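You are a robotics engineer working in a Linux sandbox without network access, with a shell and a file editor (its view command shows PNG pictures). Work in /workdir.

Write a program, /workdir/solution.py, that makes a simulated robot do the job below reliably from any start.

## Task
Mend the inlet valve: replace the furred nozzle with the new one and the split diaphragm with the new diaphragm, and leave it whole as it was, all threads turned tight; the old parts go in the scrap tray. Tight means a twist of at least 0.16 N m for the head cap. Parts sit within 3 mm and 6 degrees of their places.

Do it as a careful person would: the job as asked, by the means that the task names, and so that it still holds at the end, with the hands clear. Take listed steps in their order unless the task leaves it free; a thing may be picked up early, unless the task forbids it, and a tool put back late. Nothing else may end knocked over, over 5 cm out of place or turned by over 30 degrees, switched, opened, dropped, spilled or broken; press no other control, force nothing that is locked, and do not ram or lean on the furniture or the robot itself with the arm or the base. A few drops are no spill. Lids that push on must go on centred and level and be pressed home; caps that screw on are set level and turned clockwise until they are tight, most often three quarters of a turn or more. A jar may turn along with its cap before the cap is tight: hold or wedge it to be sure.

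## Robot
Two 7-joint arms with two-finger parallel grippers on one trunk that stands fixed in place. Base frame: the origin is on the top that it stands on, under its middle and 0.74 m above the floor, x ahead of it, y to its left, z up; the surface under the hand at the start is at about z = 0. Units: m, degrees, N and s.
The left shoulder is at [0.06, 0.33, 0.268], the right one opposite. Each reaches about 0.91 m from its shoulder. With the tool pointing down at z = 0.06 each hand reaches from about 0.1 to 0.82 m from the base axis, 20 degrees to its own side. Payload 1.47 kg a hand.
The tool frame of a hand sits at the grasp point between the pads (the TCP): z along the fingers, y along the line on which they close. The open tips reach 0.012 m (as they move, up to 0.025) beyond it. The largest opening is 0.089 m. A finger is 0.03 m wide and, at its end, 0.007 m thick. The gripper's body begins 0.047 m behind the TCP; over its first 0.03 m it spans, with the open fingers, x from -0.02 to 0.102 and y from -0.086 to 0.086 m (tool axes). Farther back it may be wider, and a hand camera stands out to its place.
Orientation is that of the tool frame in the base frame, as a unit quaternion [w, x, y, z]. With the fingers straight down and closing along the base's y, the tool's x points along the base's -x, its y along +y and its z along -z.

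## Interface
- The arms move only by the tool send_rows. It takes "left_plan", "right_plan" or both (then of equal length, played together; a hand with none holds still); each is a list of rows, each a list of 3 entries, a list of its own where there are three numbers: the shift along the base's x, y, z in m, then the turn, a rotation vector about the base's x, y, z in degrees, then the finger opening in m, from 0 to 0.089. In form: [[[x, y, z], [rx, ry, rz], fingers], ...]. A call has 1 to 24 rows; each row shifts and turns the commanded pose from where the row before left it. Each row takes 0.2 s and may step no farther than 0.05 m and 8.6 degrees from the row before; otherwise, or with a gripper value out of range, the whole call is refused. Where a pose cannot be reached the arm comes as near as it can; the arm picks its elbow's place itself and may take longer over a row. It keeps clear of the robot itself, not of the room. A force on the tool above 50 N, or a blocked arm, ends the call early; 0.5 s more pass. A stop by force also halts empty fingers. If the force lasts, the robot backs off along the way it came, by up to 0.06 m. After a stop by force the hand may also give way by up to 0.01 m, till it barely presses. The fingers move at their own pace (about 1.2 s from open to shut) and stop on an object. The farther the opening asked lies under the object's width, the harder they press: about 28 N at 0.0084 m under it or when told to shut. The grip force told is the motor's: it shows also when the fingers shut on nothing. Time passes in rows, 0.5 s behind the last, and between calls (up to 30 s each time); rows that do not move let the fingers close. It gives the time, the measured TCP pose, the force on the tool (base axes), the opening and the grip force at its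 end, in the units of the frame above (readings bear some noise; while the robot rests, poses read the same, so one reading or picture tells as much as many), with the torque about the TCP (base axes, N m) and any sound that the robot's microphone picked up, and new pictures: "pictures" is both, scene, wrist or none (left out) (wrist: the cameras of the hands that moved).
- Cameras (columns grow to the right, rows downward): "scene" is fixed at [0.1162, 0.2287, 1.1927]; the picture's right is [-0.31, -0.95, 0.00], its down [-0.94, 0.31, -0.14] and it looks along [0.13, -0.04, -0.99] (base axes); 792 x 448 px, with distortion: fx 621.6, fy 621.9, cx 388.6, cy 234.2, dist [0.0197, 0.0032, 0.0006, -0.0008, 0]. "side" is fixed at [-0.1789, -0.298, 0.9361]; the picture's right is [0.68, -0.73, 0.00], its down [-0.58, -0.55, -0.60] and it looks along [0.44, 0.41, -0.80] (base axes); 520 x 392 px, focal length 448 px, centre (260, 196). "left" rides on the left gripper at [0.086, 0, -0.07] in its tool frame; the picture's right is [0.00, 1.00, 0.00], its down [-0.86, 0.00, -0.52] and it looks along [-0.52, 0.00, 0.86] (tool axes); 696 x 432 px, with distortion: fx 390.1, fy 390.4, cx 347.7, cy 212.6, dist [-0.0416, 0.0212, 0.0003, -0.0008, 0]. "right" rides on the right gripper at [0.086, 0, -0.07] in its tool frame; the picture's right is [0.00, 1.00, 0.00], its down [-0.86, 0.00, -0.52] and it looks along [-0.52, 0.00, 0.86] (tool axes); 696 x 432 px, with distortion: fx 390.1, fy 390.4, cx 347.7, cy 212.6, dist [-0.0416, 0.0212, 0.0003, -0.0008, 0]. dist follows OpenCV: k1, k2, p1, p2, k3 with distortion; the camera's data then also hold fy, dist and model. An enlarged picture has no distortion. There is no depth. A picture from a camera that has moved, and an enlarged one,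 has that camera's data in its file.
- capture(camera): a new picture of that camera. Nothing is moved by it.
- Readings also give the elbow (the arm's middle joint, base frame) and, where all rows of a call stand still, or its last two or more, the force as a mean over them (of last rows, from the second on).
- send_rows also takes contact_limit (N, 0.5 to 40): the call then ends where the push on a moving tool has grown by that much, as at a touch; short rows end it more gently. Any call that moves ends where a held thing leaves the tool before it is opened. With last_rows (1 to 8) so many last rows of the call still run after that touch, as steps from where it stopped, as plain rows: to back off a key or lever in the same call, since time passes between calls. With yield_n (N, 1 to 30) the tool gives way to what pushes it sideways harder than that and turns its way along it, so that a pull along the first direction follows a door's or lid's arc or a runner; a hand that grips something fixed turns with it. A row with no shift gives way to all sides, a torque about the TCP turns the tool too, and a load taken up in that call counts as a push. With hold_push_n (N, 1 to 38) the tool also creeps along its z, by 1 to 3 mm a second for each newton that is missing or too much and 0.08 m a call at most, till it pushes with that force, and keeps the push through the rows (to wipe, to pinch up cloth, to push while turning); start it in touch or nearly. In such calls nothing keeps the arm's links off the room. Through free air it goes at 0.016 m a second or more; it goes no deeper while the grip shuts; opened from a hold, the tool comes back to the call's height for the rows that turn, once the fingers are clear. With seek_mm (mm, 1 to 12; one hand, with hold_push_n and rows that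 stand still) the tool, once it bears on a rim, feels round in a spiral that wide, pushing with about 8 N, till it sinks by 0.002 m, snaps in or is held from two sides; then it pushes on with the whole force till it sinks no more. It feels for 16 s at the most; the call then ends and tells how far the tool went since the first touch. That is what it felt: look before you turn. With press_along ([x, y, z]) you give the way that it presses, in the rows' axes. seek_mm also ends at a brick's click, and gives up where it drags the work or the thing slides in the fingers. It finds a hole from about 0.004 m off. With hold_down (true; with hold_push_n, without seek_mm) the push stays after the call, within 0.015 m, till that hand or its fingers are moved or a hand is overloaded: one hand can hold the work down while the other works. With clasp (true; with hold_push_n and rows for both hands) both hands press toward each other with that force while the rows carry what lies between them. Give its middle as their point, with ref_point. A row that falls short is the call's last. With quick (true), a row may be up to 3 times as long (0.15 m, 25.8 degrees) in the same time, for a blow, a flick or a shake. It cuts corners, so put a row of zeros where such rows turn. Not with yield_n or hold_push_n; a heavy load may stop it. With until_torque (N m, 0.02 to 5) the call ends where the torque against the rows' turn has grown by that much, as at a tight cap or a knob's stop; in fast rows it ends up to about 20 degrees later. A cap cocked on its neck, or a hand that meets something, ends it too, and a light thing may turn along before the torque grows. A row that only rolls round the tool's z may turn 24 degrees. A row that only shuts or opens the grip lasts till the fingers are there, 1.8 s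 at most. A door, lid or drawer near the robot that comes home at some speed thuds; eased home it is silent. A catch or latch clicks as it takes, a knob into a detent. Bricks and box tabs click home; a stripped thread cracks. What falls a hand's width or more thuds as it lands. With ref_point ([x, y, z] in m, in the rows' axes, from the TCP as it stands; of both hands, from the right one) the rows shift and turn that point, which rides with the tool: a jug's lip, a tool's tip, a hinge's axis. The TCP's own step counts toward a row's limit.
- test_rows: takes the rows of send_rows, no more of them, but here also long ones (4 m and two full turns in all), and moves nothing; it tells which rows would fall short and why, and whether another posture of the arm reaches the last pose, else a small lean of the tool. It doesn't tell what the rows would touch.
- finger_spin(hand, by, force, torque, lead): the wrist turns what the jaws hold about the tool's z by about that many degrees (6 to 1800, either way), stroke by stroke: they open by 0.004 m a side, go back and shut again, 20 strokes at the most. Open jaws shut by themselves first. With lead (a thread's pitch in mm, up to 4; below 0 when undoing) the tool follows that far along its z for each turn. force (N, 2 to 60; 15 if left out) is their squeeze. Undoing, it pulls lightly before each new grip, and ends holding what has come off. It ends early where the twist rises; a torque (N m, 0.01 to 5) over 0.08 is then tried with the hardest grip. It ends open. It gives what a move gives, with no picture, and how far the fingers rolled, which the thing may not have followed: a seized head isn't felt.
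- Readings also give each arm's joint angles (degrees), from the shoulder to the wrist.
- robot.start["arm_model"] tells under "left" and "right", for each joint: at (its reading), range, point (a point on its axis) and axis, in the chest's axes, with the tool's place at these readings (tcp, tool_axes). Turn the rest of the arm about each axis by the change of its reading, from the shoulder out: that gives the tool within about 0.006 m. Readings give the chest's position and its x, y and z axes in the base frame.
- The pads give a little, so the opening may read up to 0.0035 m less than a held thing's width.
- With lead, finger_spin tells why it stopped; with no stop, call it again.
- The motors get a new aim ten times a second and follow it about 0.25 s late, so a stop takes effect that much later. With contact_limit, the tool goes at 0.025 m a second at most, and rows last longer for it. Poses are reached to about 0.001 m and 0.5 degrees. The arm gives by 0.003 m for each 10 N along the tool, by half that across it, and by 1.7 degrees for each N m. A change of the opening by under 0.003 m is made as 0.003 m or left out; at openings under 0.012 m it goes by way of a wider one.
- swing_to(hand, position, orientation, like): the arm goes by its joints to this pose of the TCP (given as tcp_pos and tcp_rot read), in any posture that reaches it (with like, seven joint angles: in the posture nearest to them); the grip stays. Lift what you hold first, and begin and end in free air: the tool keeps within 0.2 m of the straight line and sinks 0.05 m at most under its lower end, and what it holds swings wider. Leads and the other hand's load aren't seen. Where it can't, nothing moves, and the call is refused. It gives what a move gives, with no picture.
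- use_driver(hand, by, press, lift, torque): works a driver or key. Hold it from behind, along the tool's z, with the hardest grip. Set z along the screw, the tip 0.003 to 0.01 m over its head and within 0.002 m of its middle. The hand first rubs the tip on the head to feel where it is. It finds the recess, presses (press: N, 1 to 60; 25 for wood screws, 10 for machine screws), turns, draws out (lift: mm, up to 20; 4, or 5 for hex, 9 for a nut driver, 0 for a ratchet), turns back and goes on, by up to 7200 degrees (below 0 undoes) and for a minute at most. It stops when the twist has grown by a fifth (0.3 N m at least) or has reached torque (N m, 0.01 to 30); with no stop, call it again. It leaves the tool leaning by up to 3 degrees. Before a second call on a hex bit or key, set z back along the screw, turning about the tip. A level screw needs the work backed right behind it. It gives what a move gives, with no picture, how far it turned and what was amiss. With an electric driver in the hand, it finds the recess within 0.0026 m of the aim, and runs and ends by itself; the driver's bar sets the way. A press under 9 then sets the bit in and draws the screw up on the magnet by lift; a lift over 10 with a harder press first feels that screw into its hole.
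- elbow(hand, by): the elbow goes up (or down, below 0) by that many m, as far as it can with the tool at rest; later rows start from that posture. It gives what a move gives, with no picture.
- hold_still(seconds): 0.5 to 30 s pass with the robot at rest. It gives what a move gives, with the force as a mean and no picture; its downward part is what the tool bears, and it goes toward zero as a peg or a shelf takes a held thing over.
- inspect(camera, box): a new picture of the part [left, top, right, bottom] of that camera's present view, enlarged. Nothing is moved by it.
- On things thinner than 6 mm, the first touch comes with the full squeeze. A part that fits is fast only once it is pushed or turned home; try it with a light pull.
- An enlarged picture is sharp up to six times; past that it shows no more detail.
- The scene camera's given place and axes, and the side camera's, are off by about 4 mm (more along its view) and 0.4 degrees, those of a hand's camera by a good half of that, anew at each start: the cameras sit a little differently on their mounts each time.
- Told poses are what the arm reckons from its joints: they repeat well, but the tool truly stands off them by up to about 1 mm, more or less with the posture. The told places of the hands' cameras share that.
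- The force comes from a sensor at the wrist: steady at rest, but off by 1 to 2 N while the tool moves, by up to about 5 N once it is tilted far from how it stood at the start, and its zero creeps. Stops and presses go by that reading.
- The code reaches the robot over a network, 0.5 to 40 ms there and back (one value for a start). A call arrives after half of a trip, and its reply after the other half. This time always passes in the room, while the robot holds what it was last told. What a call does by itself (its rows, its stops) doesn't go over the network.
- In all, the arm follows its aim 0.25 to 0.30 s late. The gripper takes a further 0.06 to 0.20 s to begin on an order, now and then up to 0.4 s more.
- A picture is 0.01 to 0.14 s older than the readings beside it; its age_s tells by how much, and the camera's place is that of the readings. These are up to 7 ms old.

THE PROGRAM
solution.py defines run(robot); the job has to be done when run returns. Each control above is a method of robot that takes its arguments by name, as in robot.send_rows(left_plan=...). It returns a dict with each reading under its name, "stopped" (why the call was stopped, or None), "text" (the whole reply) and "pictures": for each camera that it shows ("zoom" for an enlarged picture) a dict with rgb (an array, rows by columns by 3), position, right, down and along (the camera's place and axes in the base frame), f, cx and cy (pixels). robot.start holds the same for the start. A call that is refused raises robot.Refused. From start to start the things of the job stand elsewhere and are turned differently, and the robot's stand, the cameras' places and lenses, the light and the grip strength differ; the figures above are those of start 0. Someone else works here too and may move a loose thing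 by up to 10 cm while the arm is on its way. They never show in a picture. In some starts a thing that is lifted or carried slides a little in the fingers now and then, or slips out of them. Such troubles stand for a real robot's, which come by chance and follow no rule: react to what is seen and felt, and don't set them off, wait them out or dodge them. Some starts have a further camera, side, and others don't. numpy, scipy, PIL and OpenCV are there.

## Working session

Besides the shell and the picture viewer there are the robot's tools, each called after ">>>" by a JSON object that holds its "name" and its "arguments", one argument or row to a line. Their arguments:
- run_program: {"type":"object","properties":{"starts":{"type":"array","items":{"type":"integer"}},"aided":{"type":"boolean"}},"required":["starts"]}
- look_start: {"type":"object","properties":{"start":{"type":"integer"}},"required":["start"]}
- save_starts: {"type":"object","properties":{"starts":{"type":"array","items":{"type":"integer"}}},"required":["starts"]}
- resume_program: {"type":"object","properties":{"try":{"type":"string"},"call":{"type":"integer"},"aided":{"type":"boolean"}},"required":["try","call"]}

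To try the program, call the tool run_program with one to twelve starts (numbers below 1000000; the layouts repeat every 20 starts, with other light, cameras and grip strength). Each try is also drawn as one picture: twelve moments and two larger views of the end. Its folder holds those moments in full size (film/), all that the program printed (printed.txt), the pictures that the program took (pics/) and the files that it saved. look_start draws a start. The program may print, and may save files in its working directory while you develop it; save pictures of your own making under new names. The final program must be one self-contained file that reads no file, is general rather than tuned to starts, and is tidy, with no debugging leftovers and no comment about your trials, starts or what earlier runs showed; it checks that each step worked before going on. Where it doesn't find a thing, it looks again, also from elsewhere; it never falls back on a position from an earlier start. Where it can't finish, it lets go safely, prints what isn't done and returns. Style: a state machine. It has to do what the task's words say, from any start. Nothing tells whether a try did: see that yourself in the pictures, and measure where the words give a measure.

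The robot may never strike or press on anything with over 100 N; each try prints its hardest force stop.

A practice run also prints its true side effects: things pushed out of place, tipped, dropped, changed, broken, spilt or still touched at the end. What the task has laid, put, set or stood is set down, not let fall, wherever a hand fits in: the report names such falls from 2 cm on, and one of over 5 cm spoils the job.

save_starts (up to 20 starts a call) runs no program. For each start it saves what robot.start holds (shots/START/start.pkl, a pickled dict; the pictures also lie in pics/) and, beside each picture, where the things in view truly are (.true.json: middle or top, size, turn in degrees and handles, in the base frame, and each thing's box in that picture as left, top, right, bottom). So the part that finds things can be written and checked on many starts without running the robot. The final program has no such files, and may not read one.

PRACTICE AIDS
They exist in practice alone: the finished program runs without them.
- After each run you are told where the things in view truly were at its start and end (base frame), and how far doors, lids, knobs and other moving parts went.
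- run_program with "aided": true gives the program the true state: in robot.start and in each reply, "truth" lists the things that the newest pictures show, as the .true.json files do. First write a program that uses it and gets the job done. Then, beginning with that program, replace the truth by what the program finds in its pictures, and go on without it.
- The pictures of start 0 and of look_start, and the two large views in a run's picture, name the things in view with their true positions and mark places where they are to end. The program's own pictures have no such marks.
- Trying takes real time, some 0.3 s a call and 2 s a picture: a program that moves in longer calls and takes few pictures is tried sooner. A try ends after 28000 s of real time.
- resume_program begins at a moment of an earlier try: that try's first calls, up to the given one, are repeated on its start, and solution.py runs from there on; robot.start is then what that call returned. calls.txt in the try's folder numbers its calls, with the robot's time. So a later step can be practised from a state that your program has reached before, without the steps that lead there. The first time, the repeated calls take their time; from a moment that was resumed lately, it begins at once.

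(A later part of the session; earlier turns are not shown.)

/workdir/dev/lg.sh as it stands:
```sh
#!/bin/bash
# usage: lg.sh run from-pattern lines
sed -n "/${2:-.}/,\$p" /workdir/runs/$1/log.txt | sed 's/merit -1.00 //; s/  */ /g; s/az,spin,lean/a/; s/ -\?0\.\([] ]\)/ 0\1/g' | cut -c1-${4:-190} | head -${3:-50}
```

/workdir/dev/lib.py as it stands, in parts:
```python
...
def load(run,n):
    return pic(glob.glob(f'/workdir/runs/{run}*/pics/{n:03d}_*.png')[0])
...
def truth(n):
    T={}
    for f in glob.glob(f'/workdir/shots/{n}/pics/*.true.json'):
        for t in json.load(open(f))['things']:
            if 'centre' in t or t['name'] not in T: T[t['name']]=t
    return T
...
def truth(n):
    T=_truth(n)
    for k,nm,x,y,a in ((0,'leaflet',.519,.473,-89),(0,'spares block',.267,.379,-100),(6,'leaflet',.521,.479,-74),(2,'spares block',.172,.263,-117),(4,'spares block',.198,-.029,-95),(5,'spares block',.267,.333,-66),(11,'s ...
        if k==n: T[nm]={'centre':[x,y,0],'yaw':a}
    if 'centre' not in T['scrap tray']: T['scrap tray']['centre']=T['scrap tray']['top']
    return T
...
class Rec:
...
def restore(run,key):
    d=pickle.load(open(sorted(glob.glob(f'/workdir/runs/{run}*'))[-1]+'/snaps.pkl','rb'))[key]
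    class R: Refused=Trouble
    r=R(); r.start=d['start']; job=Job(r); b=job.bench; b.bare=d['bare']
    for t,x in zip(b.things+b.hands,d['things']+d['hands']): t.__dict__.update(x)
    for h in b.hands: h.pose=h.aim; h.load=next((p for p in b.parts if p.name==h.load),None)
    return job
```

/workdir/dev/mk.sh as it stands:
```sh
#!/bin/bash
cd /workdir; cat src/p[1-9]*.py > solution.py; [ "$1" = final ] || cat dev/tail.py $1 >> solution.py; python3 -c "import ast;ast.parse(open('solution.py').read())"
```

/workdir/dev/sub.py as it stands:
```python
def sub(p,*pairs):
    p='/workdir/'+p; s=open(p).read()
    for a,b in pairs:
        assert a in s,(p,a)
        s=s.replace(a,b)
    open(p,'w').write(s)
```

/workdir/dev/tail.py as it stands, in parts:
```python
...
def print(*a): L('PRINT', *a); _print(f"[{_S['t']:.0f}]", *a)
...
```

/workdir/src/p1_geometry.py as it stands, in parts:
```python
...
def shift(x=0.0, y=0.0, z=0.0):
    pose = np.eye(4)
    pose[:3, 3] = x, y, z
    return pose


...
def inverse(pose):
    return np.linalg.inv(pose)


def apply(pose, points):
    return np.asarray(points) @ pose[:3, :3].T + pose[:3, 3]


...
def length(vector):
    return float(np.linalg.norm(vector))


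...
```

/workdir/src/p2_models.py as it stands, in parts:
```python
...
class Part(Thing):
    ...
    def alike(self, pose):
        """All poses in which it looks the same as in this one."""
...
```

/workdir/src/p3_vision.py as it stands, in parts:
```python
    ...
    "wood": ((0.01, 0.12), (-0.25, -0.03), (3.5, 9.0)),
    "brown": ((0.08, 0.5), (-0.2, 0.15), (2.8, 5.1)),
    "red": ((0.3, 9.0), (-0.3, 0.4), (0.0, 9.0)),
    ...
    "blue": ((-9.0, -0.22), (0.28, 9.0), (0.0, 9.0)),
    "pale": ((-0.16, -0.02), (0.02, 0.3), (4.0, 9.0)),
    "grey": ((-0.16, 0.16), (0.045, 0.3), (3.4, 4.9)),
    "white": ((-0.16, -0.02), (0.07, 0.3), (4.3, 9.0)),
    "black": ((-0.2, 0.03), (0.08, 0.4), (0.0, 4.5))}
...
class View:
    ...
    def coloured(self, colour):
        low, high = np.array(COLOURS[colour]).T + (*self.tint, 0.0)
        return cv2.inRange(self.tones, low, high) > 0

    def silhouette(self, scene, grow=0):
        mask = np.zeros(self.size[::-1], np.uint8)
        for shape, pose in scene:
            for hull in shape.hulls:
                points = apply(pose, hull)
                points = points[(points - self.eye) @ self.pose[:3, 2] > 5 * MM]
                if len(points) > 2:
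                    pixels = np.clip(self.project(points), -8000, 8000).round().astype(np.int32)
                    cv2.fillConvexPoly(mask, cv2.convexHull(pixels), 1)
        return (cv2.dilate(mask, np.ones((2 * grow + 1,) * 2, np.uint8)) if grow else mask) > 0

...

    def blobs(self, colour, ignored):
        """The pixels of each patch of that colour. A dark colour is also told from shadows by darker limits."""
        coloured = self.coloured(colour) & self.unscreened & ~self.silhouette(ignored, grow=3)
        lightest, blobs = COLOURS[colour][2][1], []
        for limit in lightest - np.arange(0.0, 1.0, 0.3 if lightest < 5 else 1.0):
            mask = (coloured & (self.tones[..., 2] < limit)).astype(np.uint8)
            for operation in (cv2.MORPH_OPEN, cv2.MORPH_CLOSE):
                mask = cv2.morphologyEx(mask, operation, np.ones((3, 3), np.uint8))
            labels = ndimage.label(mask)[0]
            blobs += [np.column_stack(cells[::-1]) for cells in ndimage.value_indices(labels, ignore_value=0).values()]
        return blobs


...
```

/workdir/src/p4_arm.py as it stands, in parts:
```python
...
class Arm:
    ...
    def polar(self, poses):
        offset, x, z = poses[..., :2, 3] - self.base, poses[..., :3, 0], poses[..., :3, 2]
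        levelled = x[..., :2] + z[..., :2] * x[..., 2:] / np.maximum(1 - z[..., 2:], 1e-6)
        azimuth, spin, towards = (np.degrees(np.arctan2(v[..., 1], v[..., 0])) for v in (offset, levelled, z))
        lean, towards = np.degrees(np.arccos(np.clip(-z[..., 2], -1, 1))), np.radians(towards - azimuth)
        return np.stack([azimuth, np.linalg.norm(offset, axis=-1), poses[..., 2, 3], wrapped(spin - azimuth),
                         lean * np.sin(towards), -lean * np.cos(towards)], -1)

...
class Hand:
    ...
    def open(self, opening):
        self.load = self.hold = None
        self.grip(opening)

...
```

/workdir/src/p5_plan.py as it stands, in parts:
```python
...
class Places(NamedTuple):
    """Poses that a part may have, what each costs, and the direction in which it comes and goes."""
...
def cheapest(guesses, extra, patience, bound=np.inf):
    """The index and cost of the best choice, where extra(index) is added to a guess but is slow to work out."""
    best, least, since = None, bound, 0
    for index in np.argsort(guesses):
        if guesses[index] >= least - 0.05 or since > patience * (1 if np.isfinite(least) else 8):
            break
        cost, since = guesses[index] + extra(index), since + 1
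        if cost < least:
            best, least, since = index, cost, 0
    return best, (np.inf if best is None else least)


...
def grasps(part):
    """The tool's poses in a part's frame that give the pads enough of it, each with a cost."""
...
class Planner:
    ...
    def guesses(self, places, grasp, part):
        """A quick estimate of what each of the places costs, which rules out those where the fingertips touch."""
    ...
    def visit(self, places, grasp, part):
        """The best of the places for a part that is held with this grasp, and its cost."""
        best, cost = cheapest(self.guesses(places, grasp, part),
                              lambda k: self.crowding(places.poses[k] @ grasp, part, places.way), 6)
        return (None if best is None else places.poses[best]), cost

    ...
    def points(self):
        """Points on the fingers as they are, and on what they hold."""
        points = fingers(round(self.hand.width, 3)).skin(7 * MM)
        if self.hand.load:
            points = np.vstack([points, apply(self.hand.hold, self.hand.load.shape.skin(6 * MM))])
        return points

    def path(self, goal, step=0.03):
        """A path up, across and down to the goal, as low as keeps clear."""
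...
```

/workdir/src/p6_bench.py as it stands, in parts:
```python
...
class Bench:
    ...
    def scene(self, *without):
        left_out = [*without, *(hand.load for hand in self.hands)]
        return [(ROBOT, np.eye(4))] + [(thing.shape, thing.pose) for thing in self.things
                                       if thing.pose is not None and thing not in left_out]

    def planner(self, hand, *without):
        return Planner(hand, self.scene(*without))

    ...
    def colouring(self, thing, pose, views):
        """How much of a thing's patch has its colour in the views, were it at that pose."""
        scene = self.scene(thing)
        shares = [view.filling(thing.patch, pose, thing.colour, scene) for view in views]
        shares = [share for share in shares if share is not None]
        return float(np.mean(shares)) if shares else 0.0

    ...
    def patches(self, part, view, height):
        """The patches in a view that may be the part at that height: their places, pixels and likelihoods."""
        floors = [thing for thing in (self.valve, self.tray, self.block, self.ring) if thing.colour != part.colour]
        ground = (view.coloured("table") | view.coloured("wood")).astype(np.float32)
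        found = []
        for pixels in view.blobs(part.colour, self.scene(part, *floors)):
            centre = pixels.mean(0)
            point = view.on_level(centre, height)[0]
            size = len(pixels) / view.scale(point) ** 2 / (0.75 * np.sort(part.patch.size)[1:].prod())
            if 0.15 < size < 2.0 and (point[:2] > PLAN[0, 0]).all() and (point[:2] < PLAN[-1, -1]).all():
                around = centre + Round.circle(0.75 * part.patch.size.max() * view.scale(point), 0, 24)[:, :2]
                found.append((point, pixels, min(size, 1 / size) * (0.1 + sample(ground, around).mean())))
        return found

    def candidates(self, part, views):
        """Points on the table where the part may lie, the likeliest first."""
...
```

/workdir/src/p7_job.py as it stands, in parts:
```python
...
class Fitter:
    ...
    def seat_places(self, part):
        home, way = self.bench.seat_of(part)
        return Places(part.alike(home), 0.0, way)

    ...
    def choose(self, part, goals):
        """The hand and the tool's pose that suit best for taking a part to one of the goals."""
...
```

View /tmp/a.png

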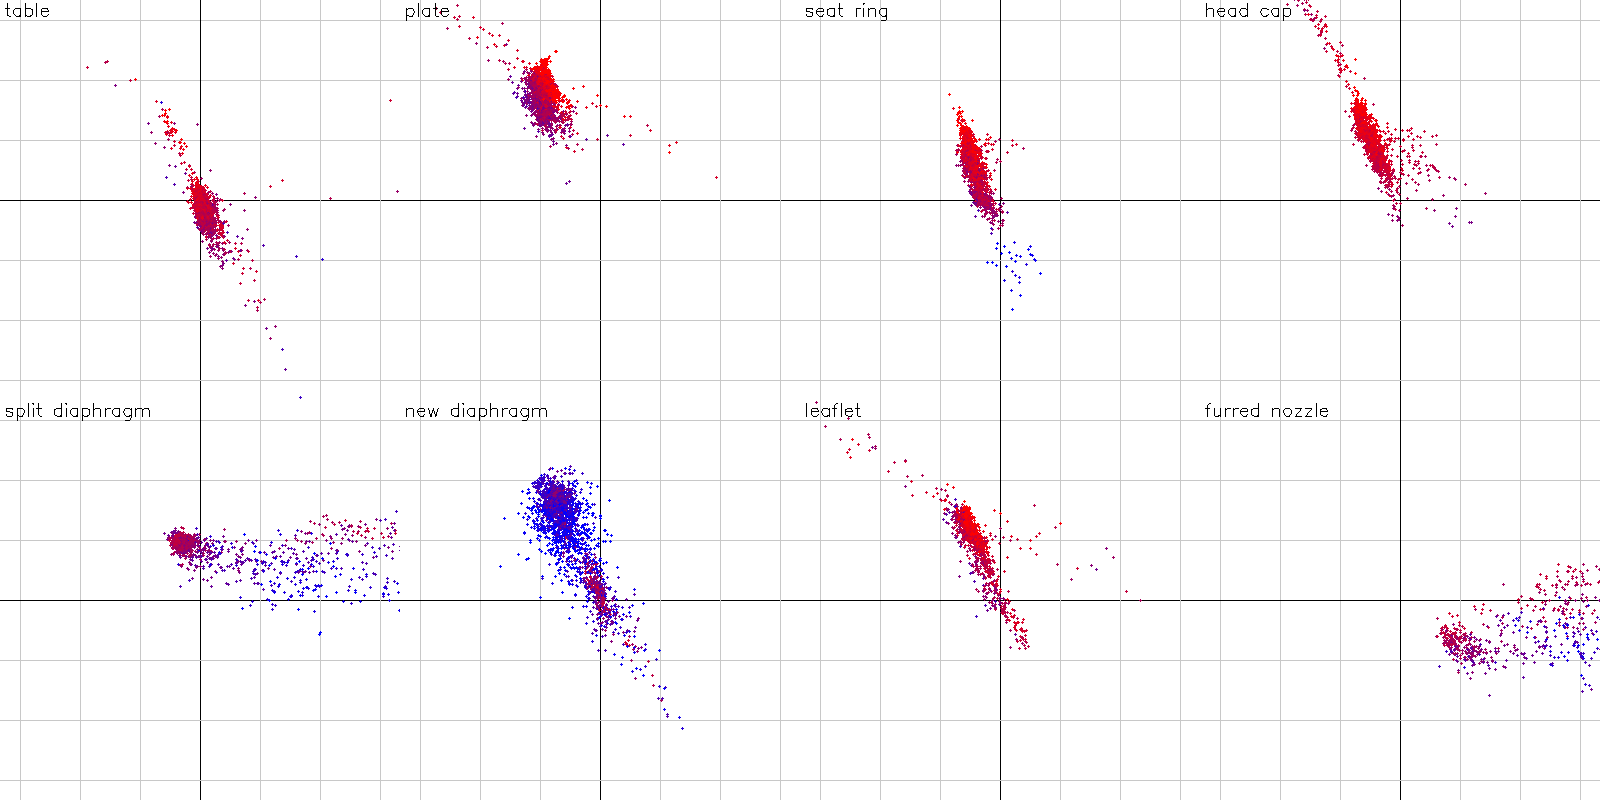

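```bash
cd /workdir; cat > /tmp/ed.py <<'E'
exec(open('/workdir/dev/sub.py').read())
sub('src/p3_vision.py',
('''"brown": ((0.08, 0.5), (-0.2, 0.15), (2.8, 5.1))''','''"brown": ((0.06, 0.5), (-0.13, 0.1), (2.8, 5.1))'''),
('''    "pale": ((-0.16, -0.02), (0.02, 0.3), (4.0, 9.0)),
    "grey": ((-0.16, 0.16), (0.045, 0.3), (3.4, 4.9)),
    "white": ((-0.16, -0.02), (0.07, 0.3), (4.3, 9.0)),''',
'''    "pale": ((-0.08, -0.022), (-0.02, 0.125), (4.0, 9.0)),
    "grey": ((-0.06, 0.2), (0.045, 0.135), (3.4, 5.0)),
    "white": ((-0.085, -0.015), (0.04, 0.17), (4.3, 9.0)),'''),
("""    def silhouette(self, scene, grow=0):
""","""    def silhouette(self, scene, grow=0, above=-np.inf):
        \"\"\"A mask of the scene, or of those of its solids that rise above a height.\"\"\"
"""),
("if len(points) > 2:","if len(points) > 2 and points[:, 2].max() > above:"),
("def blobs(self, colour, ignored):","def blobs(self, colour, masked):"),
("self.unscreened & ~self.silhouette(ignored, grow=3)","self.unscreened & ~masked"))
sub('src/p6_bench.py',
("""        floors = [thing for thing in (self.valve, self.tray, self.block, self.ring) if thing.colour != part.colour]
        ground = (view.coloured("table") | view.coloured("wood")).astype(np.float32)
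        found = []
        for pixels in view.blobs(part.colour, self.scene(part, *floors)):
""","""        floors = [self.valve, self.block, self.tray, *(other for other in self.parts if other.fitted)]
        masked = (view.silhouette(self.scene(part, *(floor for floor in floors if floor.colour != part.colour)), 3)
                  | view.silhouette(self.scene(part), 3, above=height + 0.025))
        ground = (view.coloured("table") | view.coloured("wood")).astype(np.float32)
        found = []
        for pixels in view.blobs(part.colour, masked):
"""))
E
python3 /tmp/ed.py; cat dev/t14.py | head -30; cat > dev/t31.py <<'E'
exec(open('/workdir/dev/lib.py').read())
for d in sorted(glob.glob('/workdir/runs/01[678]_start*')):
    if not os.path.exists(d+'/snaps.pkl'): continue
    run=d.split('/')[-1]; n=int(run.split('start')[1]); R=Rec(d)
    try: job=restore(run,'FIND new nozzle')
    except KeyError: continue
    b=job.bench
    k=next(k for k,f in enumerate(R.f) if len(f['views'])==6); views=R[k]['views']; T=truth(n%20); o=[]
    for p in b.spares:
        t=time.time(); c=b.candidates(p,views); e=[length((q-T[p.name]['centre'])[:2])*1000 for q in c]
        o.append(f"{p.name} rank {np.argmin(e)} err {min(e):.0f} of {len(c)} {time.time()-t:.1f}s"); p.pose=shift(*T[p.name]['centre'])
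    o.append(f"leaflet col {b.colouring(b.leaflet,b.leaflet.pose,views):.2f}")
    print(run,o)
E
python3 dev/t31.py
```

```text
exec(open('/workdir/dev/lib.py').read())
class R: pass
ims=[]
for n in map(int,sys.argv[1:]):
    r=R(); r.start=pickle.load(open(f'shots/{n}/start.pkl','rb'))
    B=Bench(r); T=truth(n); T['valve']={'centre':T['head cap']['centre'],'yaw':0}; vs=tinted(sviews(n)); vs=[vs[i] for i in (1,2,4,5)]
    row=[]; t0=time.time()
    B.valve.shape=WHOLE_VALVE
    sg=B.sighting; log=[]
    def s2(*a,**k):
        f=sg(*a,**k); log.append(f'{f.support:.2f}/{f.merit:.2f}'); return f
    B.sighting=s2
    for th in (B.valve,B.leaflet,B.tray,B.block):
        log.clear(); ok=B.locate(th,vs)
        e=rel(tpose(T[th.name]),th.pose)[[0,1,5]].round(1) if ok and th.name in T else ok
        row.append(f"{th.name[:7]} {e} {' '.join(log)}")
    B.map_table(vs)
    for p in (B.new_nozzle,B.new_diaphragm):
        c=B.candidates(p,vs); row.append(f"{p.name} {[round(length(x[:2]-T[p.name]['centre'][:2])*1000) for x in c]}")
    print(n,f'{time.time()-t0:.0f}s',' | '.join(row),flush=True)
    cv2.imwrite(f'/tmp/bare{n:02d}.png',B.bare.astype(np.uint8).T[::-1,::-1]*255)
017_start24 ['new nozzle rank 0 err 6 of 1 0.2s', 'new diaphragm rank 0 err 2 of 9 0.2s', 'leaflet col 0.69']
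017_start25 ['new nozzle rank 0 err 4 of 1 0.1s', 'new diaphragm rank 0 err 4 of 12 0.2s', 'leaflet col 0.80']
018_start20 ['new nozzle rank 0 err 3 of 1 0.2s', 'new diaphragm rank 0 err 2 of 4 0.2s', 'leaflet col 0.88']
018_start21 ['new nozzle rank 0 err 2 of 1 0.2s', 'new diaphragm rank 0 err 1 of 11 0.3s', 'leaflet col 0.69']
018_start22 ['new nozzle rank 0 err 4 of 1 0.2s', 'new diaphragm rank 0 err 4 of 9 0.3s', 'leaflet col 0.85']
018_start23 ['new nozzle rank 0 err 4 of 1 0.2s', 'new diaphragm rank 0 err 3 of 4 0.3s', 'leaflet col 0.85']
018_start26 ['new nozzle rank 0 err 7 of 1 0.2s', 'new diaphragm rank 0 err 1 of 6 0.3s', 'leaflet col 0.85']
018_start27 ['new nozzle rank 0 err 4 of 1 0.2s', 'new diaphragm rank 0 err 4 of 4 0.3s', 'leaflet col 0.86']
018_start28 ['new nozzle rank 0 err 4 of 1 0.3s', 'new diaphragm rank 0 err 2 of 5 0.3s', 'leaflet col 0.62']
018_start29 ['new nozzle rank 0 err 3 of 1 0.2s', 'new diaphragm rank 0 err 2 of 8 0.3s', 'leaflet col 0.74']
018_start31 ['new nozzle rank 0 err 1 of 1 0.2s', 'new diaphragm rank 0 err 2 of 4 0.3s', 'leaflet col 0.73']
018_start37 ['new nozzle rank 0 err 3 of 1 0.2s', 'new diaphragm rank 0 err 1 of 8 0.3s', 'leaflet col 0.86']
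018_start38 ['new nozzle rank 0 err 4 of 1 0.2s', 'new diaphragm rank 0 err 2 of 7 0.3s', 'leaflet col 0.85']
018_start39 ['new nozzle rank 0 err 4 of 1 0.2s', 'new diaphragm rank 0 err 8 of 17 0.3s', 'leaflet col 0.81']
```

```bash
cd /workdir; dev/mk.sh; cat > dev/t21.py <<'E'
exec(open('/workdir/dev/lib.py').read())
for run in sys.argv[1:]:
  keys=[k for k in pickle.load(open(f'/workdir/runs/{run}/snaps.pkl','rb')) if isinstance(k,str) and k.split()[0] in ('PUT_ASIDE','SCRAP','FIT')]
  for key in keys:
    job=restore(run,key); b=job.bench; f=job.fitter; p=next(q for q in b.parts if key.endswith(q.name)); t0=time.time()
    g=dict(PUT_ASIDE=f.table_places,SCRAP=f.tray_places,FIT=f.seat_places)[key.split()[0]](p); h,tool=f.choose(p,g)
    print(run[-2:],key,f'{time.time()-t0:.1f}s','NONE' if tool is None else f"{h.side} {h.arm.polar(tool)[[0,1,3,4,5]].round(2)} hold {(apply(inverse(tool),p.middle)*1000).round()}")
E
python3 dev/t21.py 018_start20 018_start29 018_start27
```

```text
20 PUT_ASIDE pivot pin 2.6s left [-41.66   0.32  41.45  -0.     0.  ] hold [26. -0. 21.]
20 PUT_ASIDE float arm 0.9s right [53.05  0.45 36.75 -0.    0.  ] hold [49.  0.  6.]
20 PUT_ASIDE head cap 4.9s right [ 61.87   0.57  13.13   3.41 -14.61] hold [3. 0. 3.]
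20 SCRAP split diaphragm 0.9s right [ 61.09   0.57 -91.09   0.    -0.  ] hold [-9.  0. 23.]
20 PUT_ASIDE seat ring 2.2s left [-29.94   0.31 -15.06   0.     0.  ] hold [-0.  0. 19.]
20 SCRAP furred nozzle 1.1s right [  61.15    0.57 -121.15   12.84   -7.76] hold [-2.  0. 27.]
20 FIT new nozzle 1.9s left [-15.69   0.44 -74.31  14.44   4.06] hold [ 1.  0. 27.]
20 FIT seat ring 0.9s left [40.22  0.32  4.78 -0.    0.  ] hold [ 0.  0. 19.]
20 FIT new diaphragm 1.9s left [-24.61   0.22  69.61 -14.06   5.23] hold [ 9.  0. 25.]
29 PUT_ASIDE pivot pin 2.7s right [ 60.13   0.28 -60.23   0.     0.  ] hold [26.  0. 21.]
29 PUT_ASIDE float arm 1.1s right [42.91  0.23 46.99 -0.    0.  ] hold [49. -0.  6.]
29 PUT_ASIDE head cap 5.5s right [60.86  0.35 -0.86  0.    0.  ] hold [0. 0. 2.]
29 SCRAP split diaphragm 1.2s right [60.93  0.35 -0.93  0.    0.  ] hold [ 0.  0. 23.]
29 PUT_ASIDE seat ring 2.2s right [60.87  0.35 -0.87  0.    0.  ] hold [ 0.  0. 19.]
29 SCRAP furred nozzle 1.3s right [60.82  0.35 -0.82  0.    0.  ] hold [ 0.  0. 26.]
29 FIT new nozzle 1.8s NONE
29 FIT seat ring 1.2s right [-15.72   0.43   0.72  -0.     0.  ] hold [ 0.  0. 19.]
29 FIT new diaphragm 1.7s right [63.37  0.18 26.63 -6.72 13.41] hold [ 9.  0. 25.]
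29 FIT head cap 7.4s left [-38.21   0.34  -6.79   0.     0.  ] hold [0. 0. 2.]
29 FIT float arm 0.5s right [ 5.69  0.45 99.37 -0.   -0.  ] hold [49.  0.  6.]
29 FIT pivot pin 1.0s right [29.32  0.35 61.19 -0.   -0.  ] hold [26.  0. 20.]
27 PUT_ASIDE pivot pin 2.4s left [-52.51   0.4   52.62  -0.    -0.  ] hold [26. -0. 20.]
27 PUT_ASIDE float arm 0.9s left [-55.79   0.49 148.24  -0.    -0.  ] hold [49.  0.  6.]
27 PUT_ASIDE head cap 7.7s left [-43.39   0.37  -1.61   0.     0.  ] hold [0. 0. 2.]
27 SCRAP split diaphragm 0.7s right [ 56.56   0.49 -86.56  14.97   0.9 ] hold [ 9. -0. 25.]
27 PUT_ASIDE seat ring 1.9s left [-43.37   0.37  -1.63   0.     0.  ] hold [ 0.  0. 19.]
27 SCRAP furred nozzle 1.3s right [ 57.05   0.49  77.95 -14.67   3.13] hold [ 1.  0. 27.]
27 FIT new nozzle 1.0s left [-35.84   0.55   5.84  -0.     0.  ] hold [-0. -0. 26.]
27 FIT seat ring 0.8s left [37.7   0.44  7.3  -0.    0.  ] hold [ 0.  0. 19.]
27 FIT new diaphragm 0.7s left [-32.77   0.47   2.77  -0.     0.  ] hold [ 0.  0. 23.]
27 PUT_ASIDE new diaphragm 1.1s left [-43.76   0.37  -1.24   0.     0.  ] hold [ 0.  0. 23.]
27 FIT head cap 4.3s left [59.02  0.32  0.98 -0.    0.  ] hold [ 0. -0.  2.]
27 FIT float arm 0.8s left [ 28.68   0.3  -88.37   0.     0.  ] hold [49.  0.  6.]
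27 FIT pivot pin 1.7s left [-21.24   0.33  51.14  -0.    -0.  ] hold [26. -0. 20.]
```

```bash
cd /workdir; dev/lg.sh 018_start29 "FIT new nozzle" 14 200; cat > dev/t32.py <<'E'
exec(open('/workdir/dev/lib.py').read())
job=restore('018_start29','FIT new nozzle'); b=job.bench; f=job.fitter; p=b.new_nozzle
starts=Places(p.alike(p.pose)); goals=f.seat_places(p); poses,costs=grasps(p)
for h in b.hands:
    pl=b.planner(h,p); res=[]
    for k in range(len(poses)):
        g=pl.guesses(starts,poses[k],p); g2=pl.guesses(goals,poses[k],p)
        if np.isfinite(g.min()+g2.min()): res.append((costs[k]+g.min()+g2.min(),k))
    res.sort(); print(h.side,len(res)); n=0
    for i,(c,k) in enumerate(res):
        pose,c1=pl.visit(starts,poses[k],p)
        if pose is not None:
            print(i,round(c,2),round(c1,2),pl.visit(goals,poses[k],p)[1],h.arm.polar(pose@poses[k])); n+=1
            if n>4: break
E
python3 dev/t32.py
```

```text
 396.0 c250 56s == FIT new nozzle
 396.0 c250 57s choose new nozzle right p=[117.2 0.2 37.8] a=[ 80. -50. 12. 10.] hold [-8. 0 27.3] pitch 15
 406.2 c255 58s sight_loose new nozzle #53 sup 0.94 share 1.00 merit 0.94 moved [-0.1 -0.1 0 0. 0 -0. ] err [-0.7 -1.3 -0.5] tilt 0/0 yaw -135.1|0/78.0
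 411.2 c258 58s closed new nozzle w=16.0 F=[0.4 0.5 0.5]
 412.4 c259 58s place right p=[240.2 -15.2 150.8] a=[ 60. -15. 4. 14.]
 416.3 c263 58s sight_seat new nozzle #54 sup 0.77 share 1.00 moved [0.4 0.3 0 0. 0 0. ] valve err [ 0.1 -0.3] yaw -0.10
 416.3 c264 58s sight_load new nozzle #55 sup 0.77 share 1.00 moved [-0.1 0.1 -0.8 0 -1.2 0 ] err [-1.1 -0.9 -0.6] tilt 0/0 yaw -120.0|27/94.0 
 423.4 c266 58s feel True left [-0.7 -0.5 2.7] F [0.5 0.5 0.7] right p=[239.9 -15.4 150.5] a=[ 60. -15. 4. 15.]
 427.2 c270 59s seated new nozzle True #56 sup 0.87 merit 0.87 host 0.67/0.71 off [-0.2 -0.5] [-0.2 -0.3] err [-1. -0.6 -0.5] tilt 0/0 yaw -0.1|0/94.0
 427.2 c270 59s == FIT seat ring
 427.2 c270 60s choose seat ring right p=[ 474. -446.6 30.4] a=[-16. 1. 0 0.] hold [ 0 0. 19.4] pitch 0
 434.8 c274 60s sight_loose seat ring #58 sup 0.92 share 1.00 merit 0.74 moved [ 0.2 -0.4 0 0. 0 0. ] err [-0.9 -0.1 0 ] tilt 0/0 yaw -75.0|0/-166.0
 439.9 c277 60s closed seat ring w=38.9 F=[-0.1 0 0.5]
 441.1 c278 60s place right p=[230.2 -25.3 152.4] a=[61. -1. 0 0.]
right 43
8 2.3 2.26 inf [ 80.61   0.33   0.04 -50.61  11.59   9.52]
21 2.69 2.69 0.18236920322235886 [ 80.94   0.33   0.04 -50.94  11.65   9.45]
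23 2.7 2.19 0.1738382103296131 [ 80.56   0.33   0.04 -50.56  11.58   9.53]
25 2.74 1.68 0.1726208538275291 [ 80.18   0.34   0.04 -50.18  11.52   9.61]
34 3.78 3.47 0.6949384618422588 [ 81.99   0.33   0.04 -51.99  23.64  18.48]
left 43
9 2.78 2.41 inf [-80.68   0.34   0.04 110.68 -14.03  -5.3 ]
21 3.15 1.74 0.3853940150571078 [-80.16   0.33   0.04 110.16 -14.08  -5.17]
22 3.17 2.33 0.41310559194067886 [-80.62   0.34   0.04 110.62 -14.04  -5.28]
24 3.22 2.91 0.43727637343103876 [-81.08   0.34   0.04 111.08 -14.    -5.4 ]
34 4.41 3.84 0.944479578793961 [-82.29   0.34   0.04 -67.71 -27.76 -11.38]
```

```bash
cd /workdir; python3 - <<'E'
exec(open('/workdir/dev/sub.py').read())
sub('src/p5_plan.py',("since > patience * (1 if np.isfinite(least) else 8)","since > patience * (8 if best is None else 1)"))
E
python3 dev/t21.py 018_start29 018_start21 018_start23 018_start26 018_start38 | grep "NONE\|new\|[1-9][0-9]\.[0-9]s"; dev/mk.sh
```

```text
29 FIT new nozzle 1.5s right [ 80.18   0.34 -50.18  11.52   9.61] hold [-8.  0. 27.]
29 FIT new diaphragm 1.1s right [63.37  0.18 26.63 -6.72 13.41] hold [ 9.  0. 25.]
21 FIT new nozzle 0.8s right [49.45  0.5  -4.45  0.    0.  ] hold [ 0.  0. 26.]
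21 FIT new diaphragm 1.0s right [ 61.33   0.42  43.67 -10.36  10.85] hold [ 9.  0. 25.]
23 FIT new nozzle 0.8s right [38.58  0.47  6.42 -0.    0.  ] hold [ 0.  0. 26.]
23 FIT new diaphragm 1.1s right [59.66  0.37 45.34 -0.    0.  ] hold [-9.  0. 23.]
26 PUT_ASIDE head cap 22.5s right [ 61.86   0.57  13.14   3.41 -14.61] hold [3. 0. 3.]
26 FIT new nozzle 1.3s left [-64.41   0.31   4.41  -0.     0.  ] hold [ 0.  0. 26.]
26 FIT new diaphragm 3.4s left [ -44.99    0.29 -105.01   14.49   -3.88] hold [ 3.  0. 26.]
38 FIT new nozzle 1.4s left [-0.76  0.31  0.76 -0.    0.  ] hold [ 0.  0. 26.]
38 FIT new diaphragm 0.8s left [-14.86   0.23  -0.14   0.04  15.  ] hold [ 9.  0. 25.]
```

>>> {"name": "run_program", "arguments": {
  "starts": [40,42,48,59,30,32,33,34,35,36,47,49],
  "aided": true
}}

```text
start 40: the program ran to its end; ended at 661 s after 431 calls; force stops 0; side effects: none; picture: runs/019_start40/film.png
truly, at the start (base frame, m): new nozzle middle [0.488, 0.216, 0.014], turned -126.0 degrees; new diaphragm middle [0.261, 0.242, 0.007], turned 151.0 degrees; float arm middle [0.33, 0.077, 0.147], turned -90.0 degrees; pivot pin middle [0.327, 0.115, 0.177], turned -90.0 degrees; head cap middle [0.33, 0.175, 0.141], turned -90.0 degrees; scrap tray top [0.253, -0.18, 0.004], turned -87.0 degrees
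truly, at the end (base frame, m): new nozzle middle [0.202, 0.601, 0.008], turned -29.0 degrees; seat ring middle [0.56, -0.238, 0.011], turned -150.0 degrees; new diaphragm middle [0.261, 0.242, 0.007], turned 151.0 degrees; float arm middle [0.454, -0.112, 0.037], turned -105.0 degrees; pivot pin middle [0.473, 0.098, 0.007], turned -165.0 degrees; head cap middle [0.307, 0.539, 0.029], turned -8.0 degrees; furred nozzle middle [0.255, -0.216, 0.018], turned -3.0 degrees; split diaphragm middle [0.264, -0.144, 0.011], turned -60.0 degrees; scrap tray top [0.253, -0.18, 0.004], turned -87.0 degrees; leaflet middle [0.519, 0.473, 0.133], turned -89.0 degrees
[458] Could not fit the new nozzle: the new nozzle slipped out of the fingers.
[546] Could not fit the new nozzle: no grip suits the new nozzle as it lies.
[626] Could not fit the new nozzle: no grip suits the new nozzle as it lies.
[651] Could not fit the new nozzle: the new nozzle cannot be put in its place as it is held.
[651] Could not put the new nozzle aside: the new nozzle cannot be put in its place as it is held.
[651] Could not put the new nozzle aside: the new nozzle cannot be put in its place as it is held.
[651] Could not put the new nozzle aside: the new nozzle cannot be put in its place as it is held.
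[651] Could not put the new nozzle aside: the new nozzle cannot be put in its place as it is held.
[651] Could not put the new nozzle aside: the new nozzle cannot be put in its place as it is held.
[651] Could not put the new nozzle aside: the new nozzle cannot be put in its place as it is held.
[651] Could not put the new nozzle aside: the new nozzle cannot be put in its place as it is held.
[651] Could not put the new nozzle aside: the new nozzle cannot be put in its place as it is held.
[661] Not done: fit the new nozzle; fit the seat ring; fit the new diaphragm; fit the head cap; fit the float arm; fit the pivot pin; tighten the head cap.

start 42: the program ran to its end; ended at 879 s after 529 calls; force stops 0; side effects: none; picture: runs/019_start42/film.png
truly, at the start (base frame, m): new nozzle middle [0.34, 0.242, 0.014], turned 163.0 degrees; new diaphragm middle [0.337, 0.122, 0.011], turned 99.0 degrees; float arm middle [0.28, 0.027, 0.147], turned -90.0 degrees; pivot pin middle [0.277, 0.065, 0.177], turned -90.0 degrees; head cap middle [0.28, 0.125, 0.141], turned -90.0 degrees; scrap tray top [0.247, -0.258, 0.004], turned -81.0 degrees; leaflet middle [0.576, 0.427, 0.133], turned -84.0 degrees; spares block middle [0.172, 0.263, 0.009], turned -117.0 degrees
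truly, at the end (base frame, m): seat ring middle [0.28, 0.124, 0.133], turned 120.0 degrees; new diaphragm middle [0.28, 0.124, 0.148], turned 57.0 degrees; float arm middle [0.28, 0.027, 0.147], turned -91.0 degrees; pivot pin middle [0.277, 0.065, 0.177], turned -89.0 degrees; head cap middle [0.28, 0.125, 0.142], turned -63.0 degrees; furred nozzle middle [0.262, -0.292, 0.018], turned -16.0 degrees; split diaphragm middle [0.252, -0.219, 0.011], turned 135.0 degrees; scrap tray top [0.247, -0.257, 0.004], turned -81.0 degrees
[879] The valve is mended.

start 48: the program ran to its end; ended at 463 s after 284 calls; force stops 0; side effects: none; picture: runs/019_start48/film.png
truly, at the start (base frame, m): new nozzle middle [0.165, 0.222, 0.014], turned 88.0 degrees; new diaphragm middle [0.081, 0.193, 0.007], turned -164.0 degrees; float arm middle [0.18, -0.123, 0.147], turned -90.0 degrees; pivot pin middle [0.177, -0.085, 0.177], turned -90.0 degrees; head cap middle [0.18, -0.025, 0.141], turned -90.0 degrees; scrap tray top [0.201, -0.351, 0.004], turned -82.0 degrees; leaflet middle [0.422, 0.221, 0.133], turned -70.0 degrees; spares block middle [0.183, 0.129, 0.009], turned -115.0 degrees
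truly, at the end (base frame, m): new nozzle middle [0.165, 0.222, 0.014], turned 88.0 degrees; seat ring middle [0.517, -0.322, 0.011], turned -165.0 degrees; new diaphragm middle [0.081, 0.193, 0.007], turned -164.0 degrees; float arm middle [0.433, -0.195, 0.037], turned -120.0 degrees; pivot pin middle [0.348, -0.111, 0.007], turned -30.0 degrees; head cap middle [0.391, -0.406, 0.029], turned -89.0 degrees; furred nozzle middle [0.364, -0.17, 0.008], turned -88.0 degrees; split diaphragm middle [0.218, -0.385, 0.011], turned -166.0 degrees; scrap tray top [0.201, -0.351, 0.004], turned -82.0 degrees
[405] Could not put the furred nozzle in the scrap tray: the furred nozzle slipped out of the fingers.
[446] Could not put the furred nozzle in the scrap tray: the left hand cannot reach its goal.
[446] Could not put the furred nozzle aside: the furred nozzle cannot be put in its place as it is held.
[446] Could not put the furred nozzle aside: the furred nozzle cannot be put in its place as it is held.
[446] Could not put the furred nozzle aside: the furred nozzle cannot be put in its place as it is held.
[446] Could not put the furred nozzle aside: the furred nozzle cannot be put in its place as it is held.
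[446] Could not put the furred nozzle aside: the furred nozzle cannot be put in its place as it is held.
[446] Could not put the furred nozzle aside: the furred nozzle cannot be put in its place as it is held.
[446] Could not put the furred nozzle aside: the furred nozzle cannot be put in its place as it is held.
[446] Could not put the furred nozzle aside: the furred nozzle cannot be put in its place as it is held.
[462] Not done: put the furred nozzle in the scrap tray; fit the new nozzle; fit the seat ring; fit the new diaphragm; fit the head cap; fit the float arm; fit the pivot pin; tighten the head cap.

start 59: the program ran to its end; ended at 859 s after 546 calls; force stops 0; side effects: none; picture: runs/019_start59/film.png
truly, at the start (base frame, m): new nozzle middle [0.306, 0.115, 0.014], turned -74.0 degrees; new diaphragm middle [0.133, 0.028, 0.016], turned 163.0 degrees; float arm middle [0.23, -0.173, 0.147], turned -90.0 degrees; pivot pin middle [0.227, -0.135, 0.177], turned -90.0 degrees; head cap middle [0.23, -0.075, 0.141], turned -90.0 degrees; scrap tray top [0.221, -0.437, 0.004], turned -79.0 degrees; leaflet middle [0.552, 0.083, 0.133], turned -91.0 degrees; spares block middle [0.122, 0.1, 0.009], turned -108.0 degrees
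truly, at the end (base frame, m): new nozzle middle [0.23, -0.074, 0.127], turned -134.0 degrees; new diaphragm middle [0.23, -0.076, 0.148], turned 161.0 degrees; float arm middle [0.231, -0.173, 0.147], turned -90.0 degrees; pivot pin middle [0.227, -0.135, 0.177], turned -90.0 degrees; head cap middle [0.23, -0.075, 0.142], turned -78.0 degrees; furred nozzle middle [0.23, -0.4, 0.018], turned -165.0 degrees; split diaphragm middle [0.242, -0.471, 0.011], turned 165.0 degrees; scrap tray top [0.221, -0.437, 0.004], turned -79.0 degrees
[515] Could not fit the new diaphragm: the new diaphragm does not sit right.
[859] The valve is mended.

start 30: the program ran to its end; ended at 816 s after 518 calls; force stops 0; side effects: none; picture: runs/019_start30/film.png
truly, at the start (base frame, m): new nozzle middle [0.192, 0.202, 0.014], turned 0.0 degrees; new diaphragm middle [0.404, 0.104, 0.007], turned 118.0 degrees; float arm middle [0.33, 0.077, 0.147], turned -90.0 degrees; pivot pin middle [0.327, 0.115, 0.177], turned -90.0 degrees; head cap middle [0.33, 0.175, 0.141], turned -90.0 degrees; scrap tray top [0.181, -0.096, 0.004], turned -67.0 degrees; spares block middle [0.227, 0.317, 0.009], turned -79.0 degrees; leaflet middle [0.566, 0.43, 0.133], turned -69.0 degrees
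truly, at the end (base frame, m): new nozzle middle [0.33, 0.174, 0.127], turned -16.0 degrees; new diaphragm middle [0.33, 0.175, 0.148], turned 102.0 degrees; float arm middle [0.331, 0.077, 0.147], turned -90.0 degrees; pivot pin middle [0.327, 0.115, 0.177], turned -93.0 degrees; head cap middle [0.33, 0.175, 0.142], turned -85.0 degrees; furred nozzle middle [0.207, -0.126, 0.018], turned 119.0 degrees; split diaphragm middle [0.178, -0.058, 0.011], turned -135.0 degrees; scrap tray top [0.181, -0.096, 0.004], turned -67.0 degrees
[816] The valve is mended.

start 32: the program ran to its end; ended at 820 s after 512 calls; force stops 0; side effects: none; picture: runs/019_start32/film.png
truly, at the start (base frame, m): new nozzle middle [0.39, 0.156, 0.014], turned -56.0 degrees; new diaphragm middle [0.325, 0.262, 0.007], turned 57.0 degrees; float arm middle [0.33, -0.123, 0.147], turned -90.0 degrees; pivot pin middle [0.327, -0.085, 0.177], turned -90.0 degrees; head cap middle [0.33, -0.025, 0.141], turned -90.0 degrees; scrap tray top [0.245, -0.323, 0.004], turned -64.0 degrees; leaflet middle [0.604, 0.179, 0.133], turned -74.0 degrees; spares block middle [0.305, 0.164, 0.009], turned -81.0 degrees; scrap tray middle [0.245, -0.323, 0.015], turned -64.0 degrees
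truly, at the end (base frame, m): new nozzle middle [0.33, -0.024, 0.127], turned -72.0 degrees; new diaphragm middle [0.33, -0.024, 0.148], turned 14.0 degrees; float arm middle [0.33, -0.123, 0.147], turned -90.0 degrees; pivot pin middle [0.327, -0.085, 0.177], turned -90.0 degrees; head cap middle [0.33, -0.025, 0.142], turned -79.0 degrees; furred nozzle middle [0.241, -0.286, 0.018], turned -99.0 degrees; split diaphragm middle [0.272, -0.352, 0.011], turned -143.0 degrees; scrap tray top [0.245, -0.323, 0.004], turned -64.0 degrees
[820] The valve is mended.

start 33: the program ran to its end; ended at 2058 s after 1112 calls; force stops 0; side effects: none; picture: runs/019_start33/film.png
truly, at the start (base frame, m): new nozzle middle [0.17, 0.235, 0.014], turned 127.0 degrees; new diaphragm middle [0.276, 0.351, 0.007], turned -123.0 degrees; float arm middle [0.23, 0.027, 0.147], turned -90.0 degrees; pivot pin middle [0.227, 0.065, 0.177], turned -90.0 degrees; head cap middle [0.23, 0.125, 0.141], turned -90.0 degrees; scrap tray top [0.15, -0.177, 0.004], turned -98.0 degrees; leaflet middle [0.51, 0.272, 0.133], turned -104.0 degrees
truly, at the end (base frame, m): new nozzle middle [0.23, 0.125, 0.127], turned 81.0 degrees; new diaphragm middle [0.231, 0.125, 0.148], turned -168.0 degrees; float arm middle [0.231, 0.045, 0.15], turned -90.0 degrees; pivot pin middle [0.078, 0.052, 0.007], turned -96.0 degrees; head cap middle [0.23, 0.125, 0.142], turned -82.0 degrees; furred nozzle middle [0.138, -0.174, 0.018], turned -75.0 degrees; split diaphragm middle [0.167, -0.144, 0.011], turned -151.0 degrees; scrap tray top [0.15, -0.177, 0.004], turned -98.0 degrees
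[465] Could not fit the new nozzle: the new nozzle is not where it was.
[815] Could not fit the float arm: the float arm does not sit right.
[1148] Could not fit the pivot pin: the pivot pin does not go into its seat.
[1191] Could not fit the pivot pin: the pivot pin does not go into its seat.
[1206] Could not put the pivot pin aside: the pivot pin is not where it was.
[1448] Could not put the pivot pin aside: the pivot pin slipped out of the fingers.
[1481] Could not put the pivot pin aside: the pivot pin is not where it was.
[1906] Could not fit the pivot pin: no grip suits the pivot pin as it lies.
[1928] Could not fit the pivot pin: no grip suits the pivot pin as it lies.
[1954] Could not fit the pivot pin: no grip suits the pivot pin as it lies.
[1977] Could not fit the pivot pin: no grip suits the pivot pin as it lies.
[2000] Could not fit the pivot pin: no grip suits the pivot pin as it lies.
[2022] Could not fit the pivot pin: no grip suits the pivot pin as it lies.
[2058] Not done: fit the pivot pin.

start 34: the program ran to its end; ended at 848 s after 521 calls; force stops 0; side effects: none; picture: runs/019_start34/film.png
truly, at the start (base frame, m): new nozzle middle [0.253, 0.295, 0.014], turned -1.0 degrees; new diaphragm middle [0.322, 0.289, 0.007], turned -84.0 degrees; float arm middle [0.28, -0.073, 0.147], turned -90.0 degrees; pivot pin middle [0.277, -0.035, 0.177], turned -90.0 degrees; head cap middle [0.28, 0.025, 0.141], turned -90.0 degrees; scrap tray top [0.38, -0.358, 0.004], turned -113.0 degrees; leaflet middle [0.52, 0.212, 0.133], turned -92.0 degrees; spares block middle [0.212, 0.141, 0.009], turned -59.0 degrees
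truly, at the end (base frame, m): new nozzle middle [0.28, 0.024, 0.127], turned -47.0 degrees; new diaphragm middle [0.28, 0.024, 0.148], turned -129.0 degrees; float arm middle [0.281, -0.073, 0.147], turned -90.0 degrees; pivot pin middle [0.277, -0.035, 0.177], turned -90.0 degrees; head cap middle [0.28, 0.025, 0.142], turned -84.0 degrees; furred nozzle middle [0.408, -0.33, 0.018], turned -151.0 degrees; split diaphragm middle [0.38, -0.397, 0.011], turned -164.0 degrees; scrap tray top [0.38, -0.358, 0.004], turned -113.0 degrees
[848] The valve is mended.

start 35: the program ran to its end; ended at 861 s after 524 calls; force stops 0; side effects: none; picture: runs/019_start35/film.png
truly, at the start (base frame, m): new nozzle middle [0.379, 0.112, 0.014], turned 91.0 degrees; new diaphragm middle [0.393, 0.244, 0.007], turned -108.0 degrees; float arm middle [0.33, -0.073, 0.147], turned -90.0 degrees; pivot pin middle [0.327, -0.035, 0.177], turned -90.0 degrees; head cap middle [0.33, 0.025, 0.141], turned -90.0 degrees; scrap tray top [0.318, -0.342, 0.004], turned -77.0 degrees; scrap tray middle [0.318, -0.342, 0.015], turned -77.0 degrees; leaflet middle [0.608, 0.156, 0.133], turned -74.0 degrees; spares block middle [0.189, 0.075, 0.009], turned -127.0 degrees
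truly, at the end (base frame, m): new nozzle middle [0.33, 0.024, 0.127], turned 92.0 degrees; new diaphragm middle [0.331, 0.026, 0.148], turned -140.0 degrees; float arm middle [0.33, -0.073, 0.147], turned -90.0 degrees; pivot pin middle [0.327, -0.034, 0.177], turned -89.0 degrees; head cap middle [0.33, 0.025, 0.142], turned 7.0 degrees; furred nozzle middle [0.32, -0.304, 0.018], turned -150.0 degrees; split diaphragm middle [0.338, -0.375, 0.011], turned -165.0 degrees; scrap tray top [0.318, -0.342, 0.004], turned -77.0 degrees
[861] The valve is mended.

start 36: the program ran to its end; ended at 849 s after 532 calls; force stops 0; side effects: none; picture: runs/019_start36/film.png
truly, at the start (base frame, m): new nozzle middle [0.262, 0.3, 0.014], turned -91.0 degrees; new diaphragm middle [0.341, 0.244, 0.007], turned -128.0 degrees; float arm middle [0.28, -0.073, 0.147], turned -90.0 degrees; pivot pin middle [0.277, -0.035, 0.177], turned -90.0 degrees; head cap middle [0.28, 0.025, 0.141], turned -90.0 degrees; scrap tray top [0.217, -0.304, 0.004], turned -117.0 degrees; leaflet middle [0.542, 0.215, 0.133], turned -110.0 degrees; spares block middle [0.233, 0.2, 0.009], turned -63.0 degrees; scrap tray middle [0.217, -0.304, 0.015], turned -117.0 degrees
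truly, at the end (base frame, m): new nozzle middle [0.279, 0.025, 0.127], turned -135.0 degrees; new diaphragm middle [0.281, 0.025, 0.148], turned -174.0 degrees; float arm middle [0.28, -0.073, 0.147], turned -90.0 degrees; pivot pin middle [0.277, -0.034, 0.177], turned -89.0 degrees; head cap middle [0.28, 0.025, 0.142], turned -16.0 degrees; furred nozzle middle [0.213, -0.341, 0.018], turned 164.0 degrees; split diaphragm middle [0.245, -0.277, 0.011], turned -133.0 degrees; scrap tray top [0.217, -0.304, 0.004], turned -117.0 degrees
[849] The valve is mended.

start 47: the program ran to its end; ended at 1016 s after 651 calls; force stops 0; side effects: none; picture: runs/019_start47/film.png
truly, at the start (base frame, m): new nozzle middle [0.51, 0.005, 0.014], turned 95.0 degrees; new diaphragm middle [0.212, 0.272, 0.015], turned -88.0 degrees; float arm middle [0.33, -0.023, 0.147], turned -90.0 degrees; pivot pin middle [0.327, 0.015, 0.177], turned -90.0 degrees; head cap middle [0.33, 0.075, 0.141], turned -90.0 degrees; scrap tray top [0.234, -0.29, 0.004], turned -81.0 degrees; leaflet middle [0.59, 0.327, 0.133], turned -79.0 degrees; spares block middle [0.263, 0.275, 0.009], turned -115.0 degrees; scrap tray middle [0.234, -0.29, 0.015], turned -81.0 degrees
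truly, at the end (base frame, m): new nozzle middle [0.33, 0.075, 0.127], turned 124.0 degrees; new diaphragm middle [0.331, 0.075, 0.148], turned -36.0 degrees; float arm middle [0.331, -0.023, 0.147], turned -90.0 degrees; pivot pin middle [0.327, 0.015, 0.177], turned -89.0 degrees; head cap middle [0.33, 0.075, 0.142], turned -77.0 degrees; furred nozzle middle [0.248, -0.324, 0.018], turned 135.0 degrees; split diaphragm middle [0.239, -0.253, 0.011], turned -31.0 degrees; scrap tray top [0.234, -0.29, 0.004], turned -81.0 degrees
[516] Could not fit the new diaphragm: the new diaphragm does not sit right.
[570] Could not fit the new diaphragm: the new diaphragm does not sit right.
[909] Could not fit the float arm: the float arm is not where it was.
[1016] The valve is mended.

start 49: the program ran to its end; ended at 824 s after 533 calls; force stops 0; side effects: none; picture: runs/019_start49/film.png
truly, at the start (base frame, m): new nozzle middle [0.105, -0.006, 0.014], turned 78.0 degrees; new diaphragm middle [0.143, -0.162, 0.007], turned 126.0 degrees; float arm middle [0.23, -0.123, 0.147], turned -90.0 degrees; pivot pin middle [0.227, -0.085, 0.177], turned -90.0 degrees; head cap middle [0.23, -0.025, 0.141], turned -90.0 degrees; scrap tray top [0.316, -0.355, 0.004], turned -100.0 degrees; scrap tray middle [0.316, -0.355, 0.015], turned -100.0 degrees
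truly, at the end (base frame, m): new nozzle middle [0.23, -0.025, 0.127], turned 109.0 degrees; new diaphragm middle [0.23, -0.024, 0.148], turned 96.0 degrees; float arm middle [0.23, -0.123, 0.147], turned -90.0 degrees; pivot pin middle [0.227, -0.085, 0.177], turned -89.0 degrees; head cap middle [0.23, -0.025, 0.142], turned 21.0 degrees; furred nozzle middle [0.322, -0.392, 0.018], turned -165.0 degrees; split diaphragm middle [0.333, -0.322, 0.011], turned -150.0 degrees; scrap tray top [0.316, -0.355, 0.004], turned -100.0 degrees
[431] Could not fit the new nozzle: the new nozzle cannot be put in its place as it is held.
[431] Could not fit the new nozzle: the new nozzle cannot be put in its place as it is held.
[824] The valve is mended.
```

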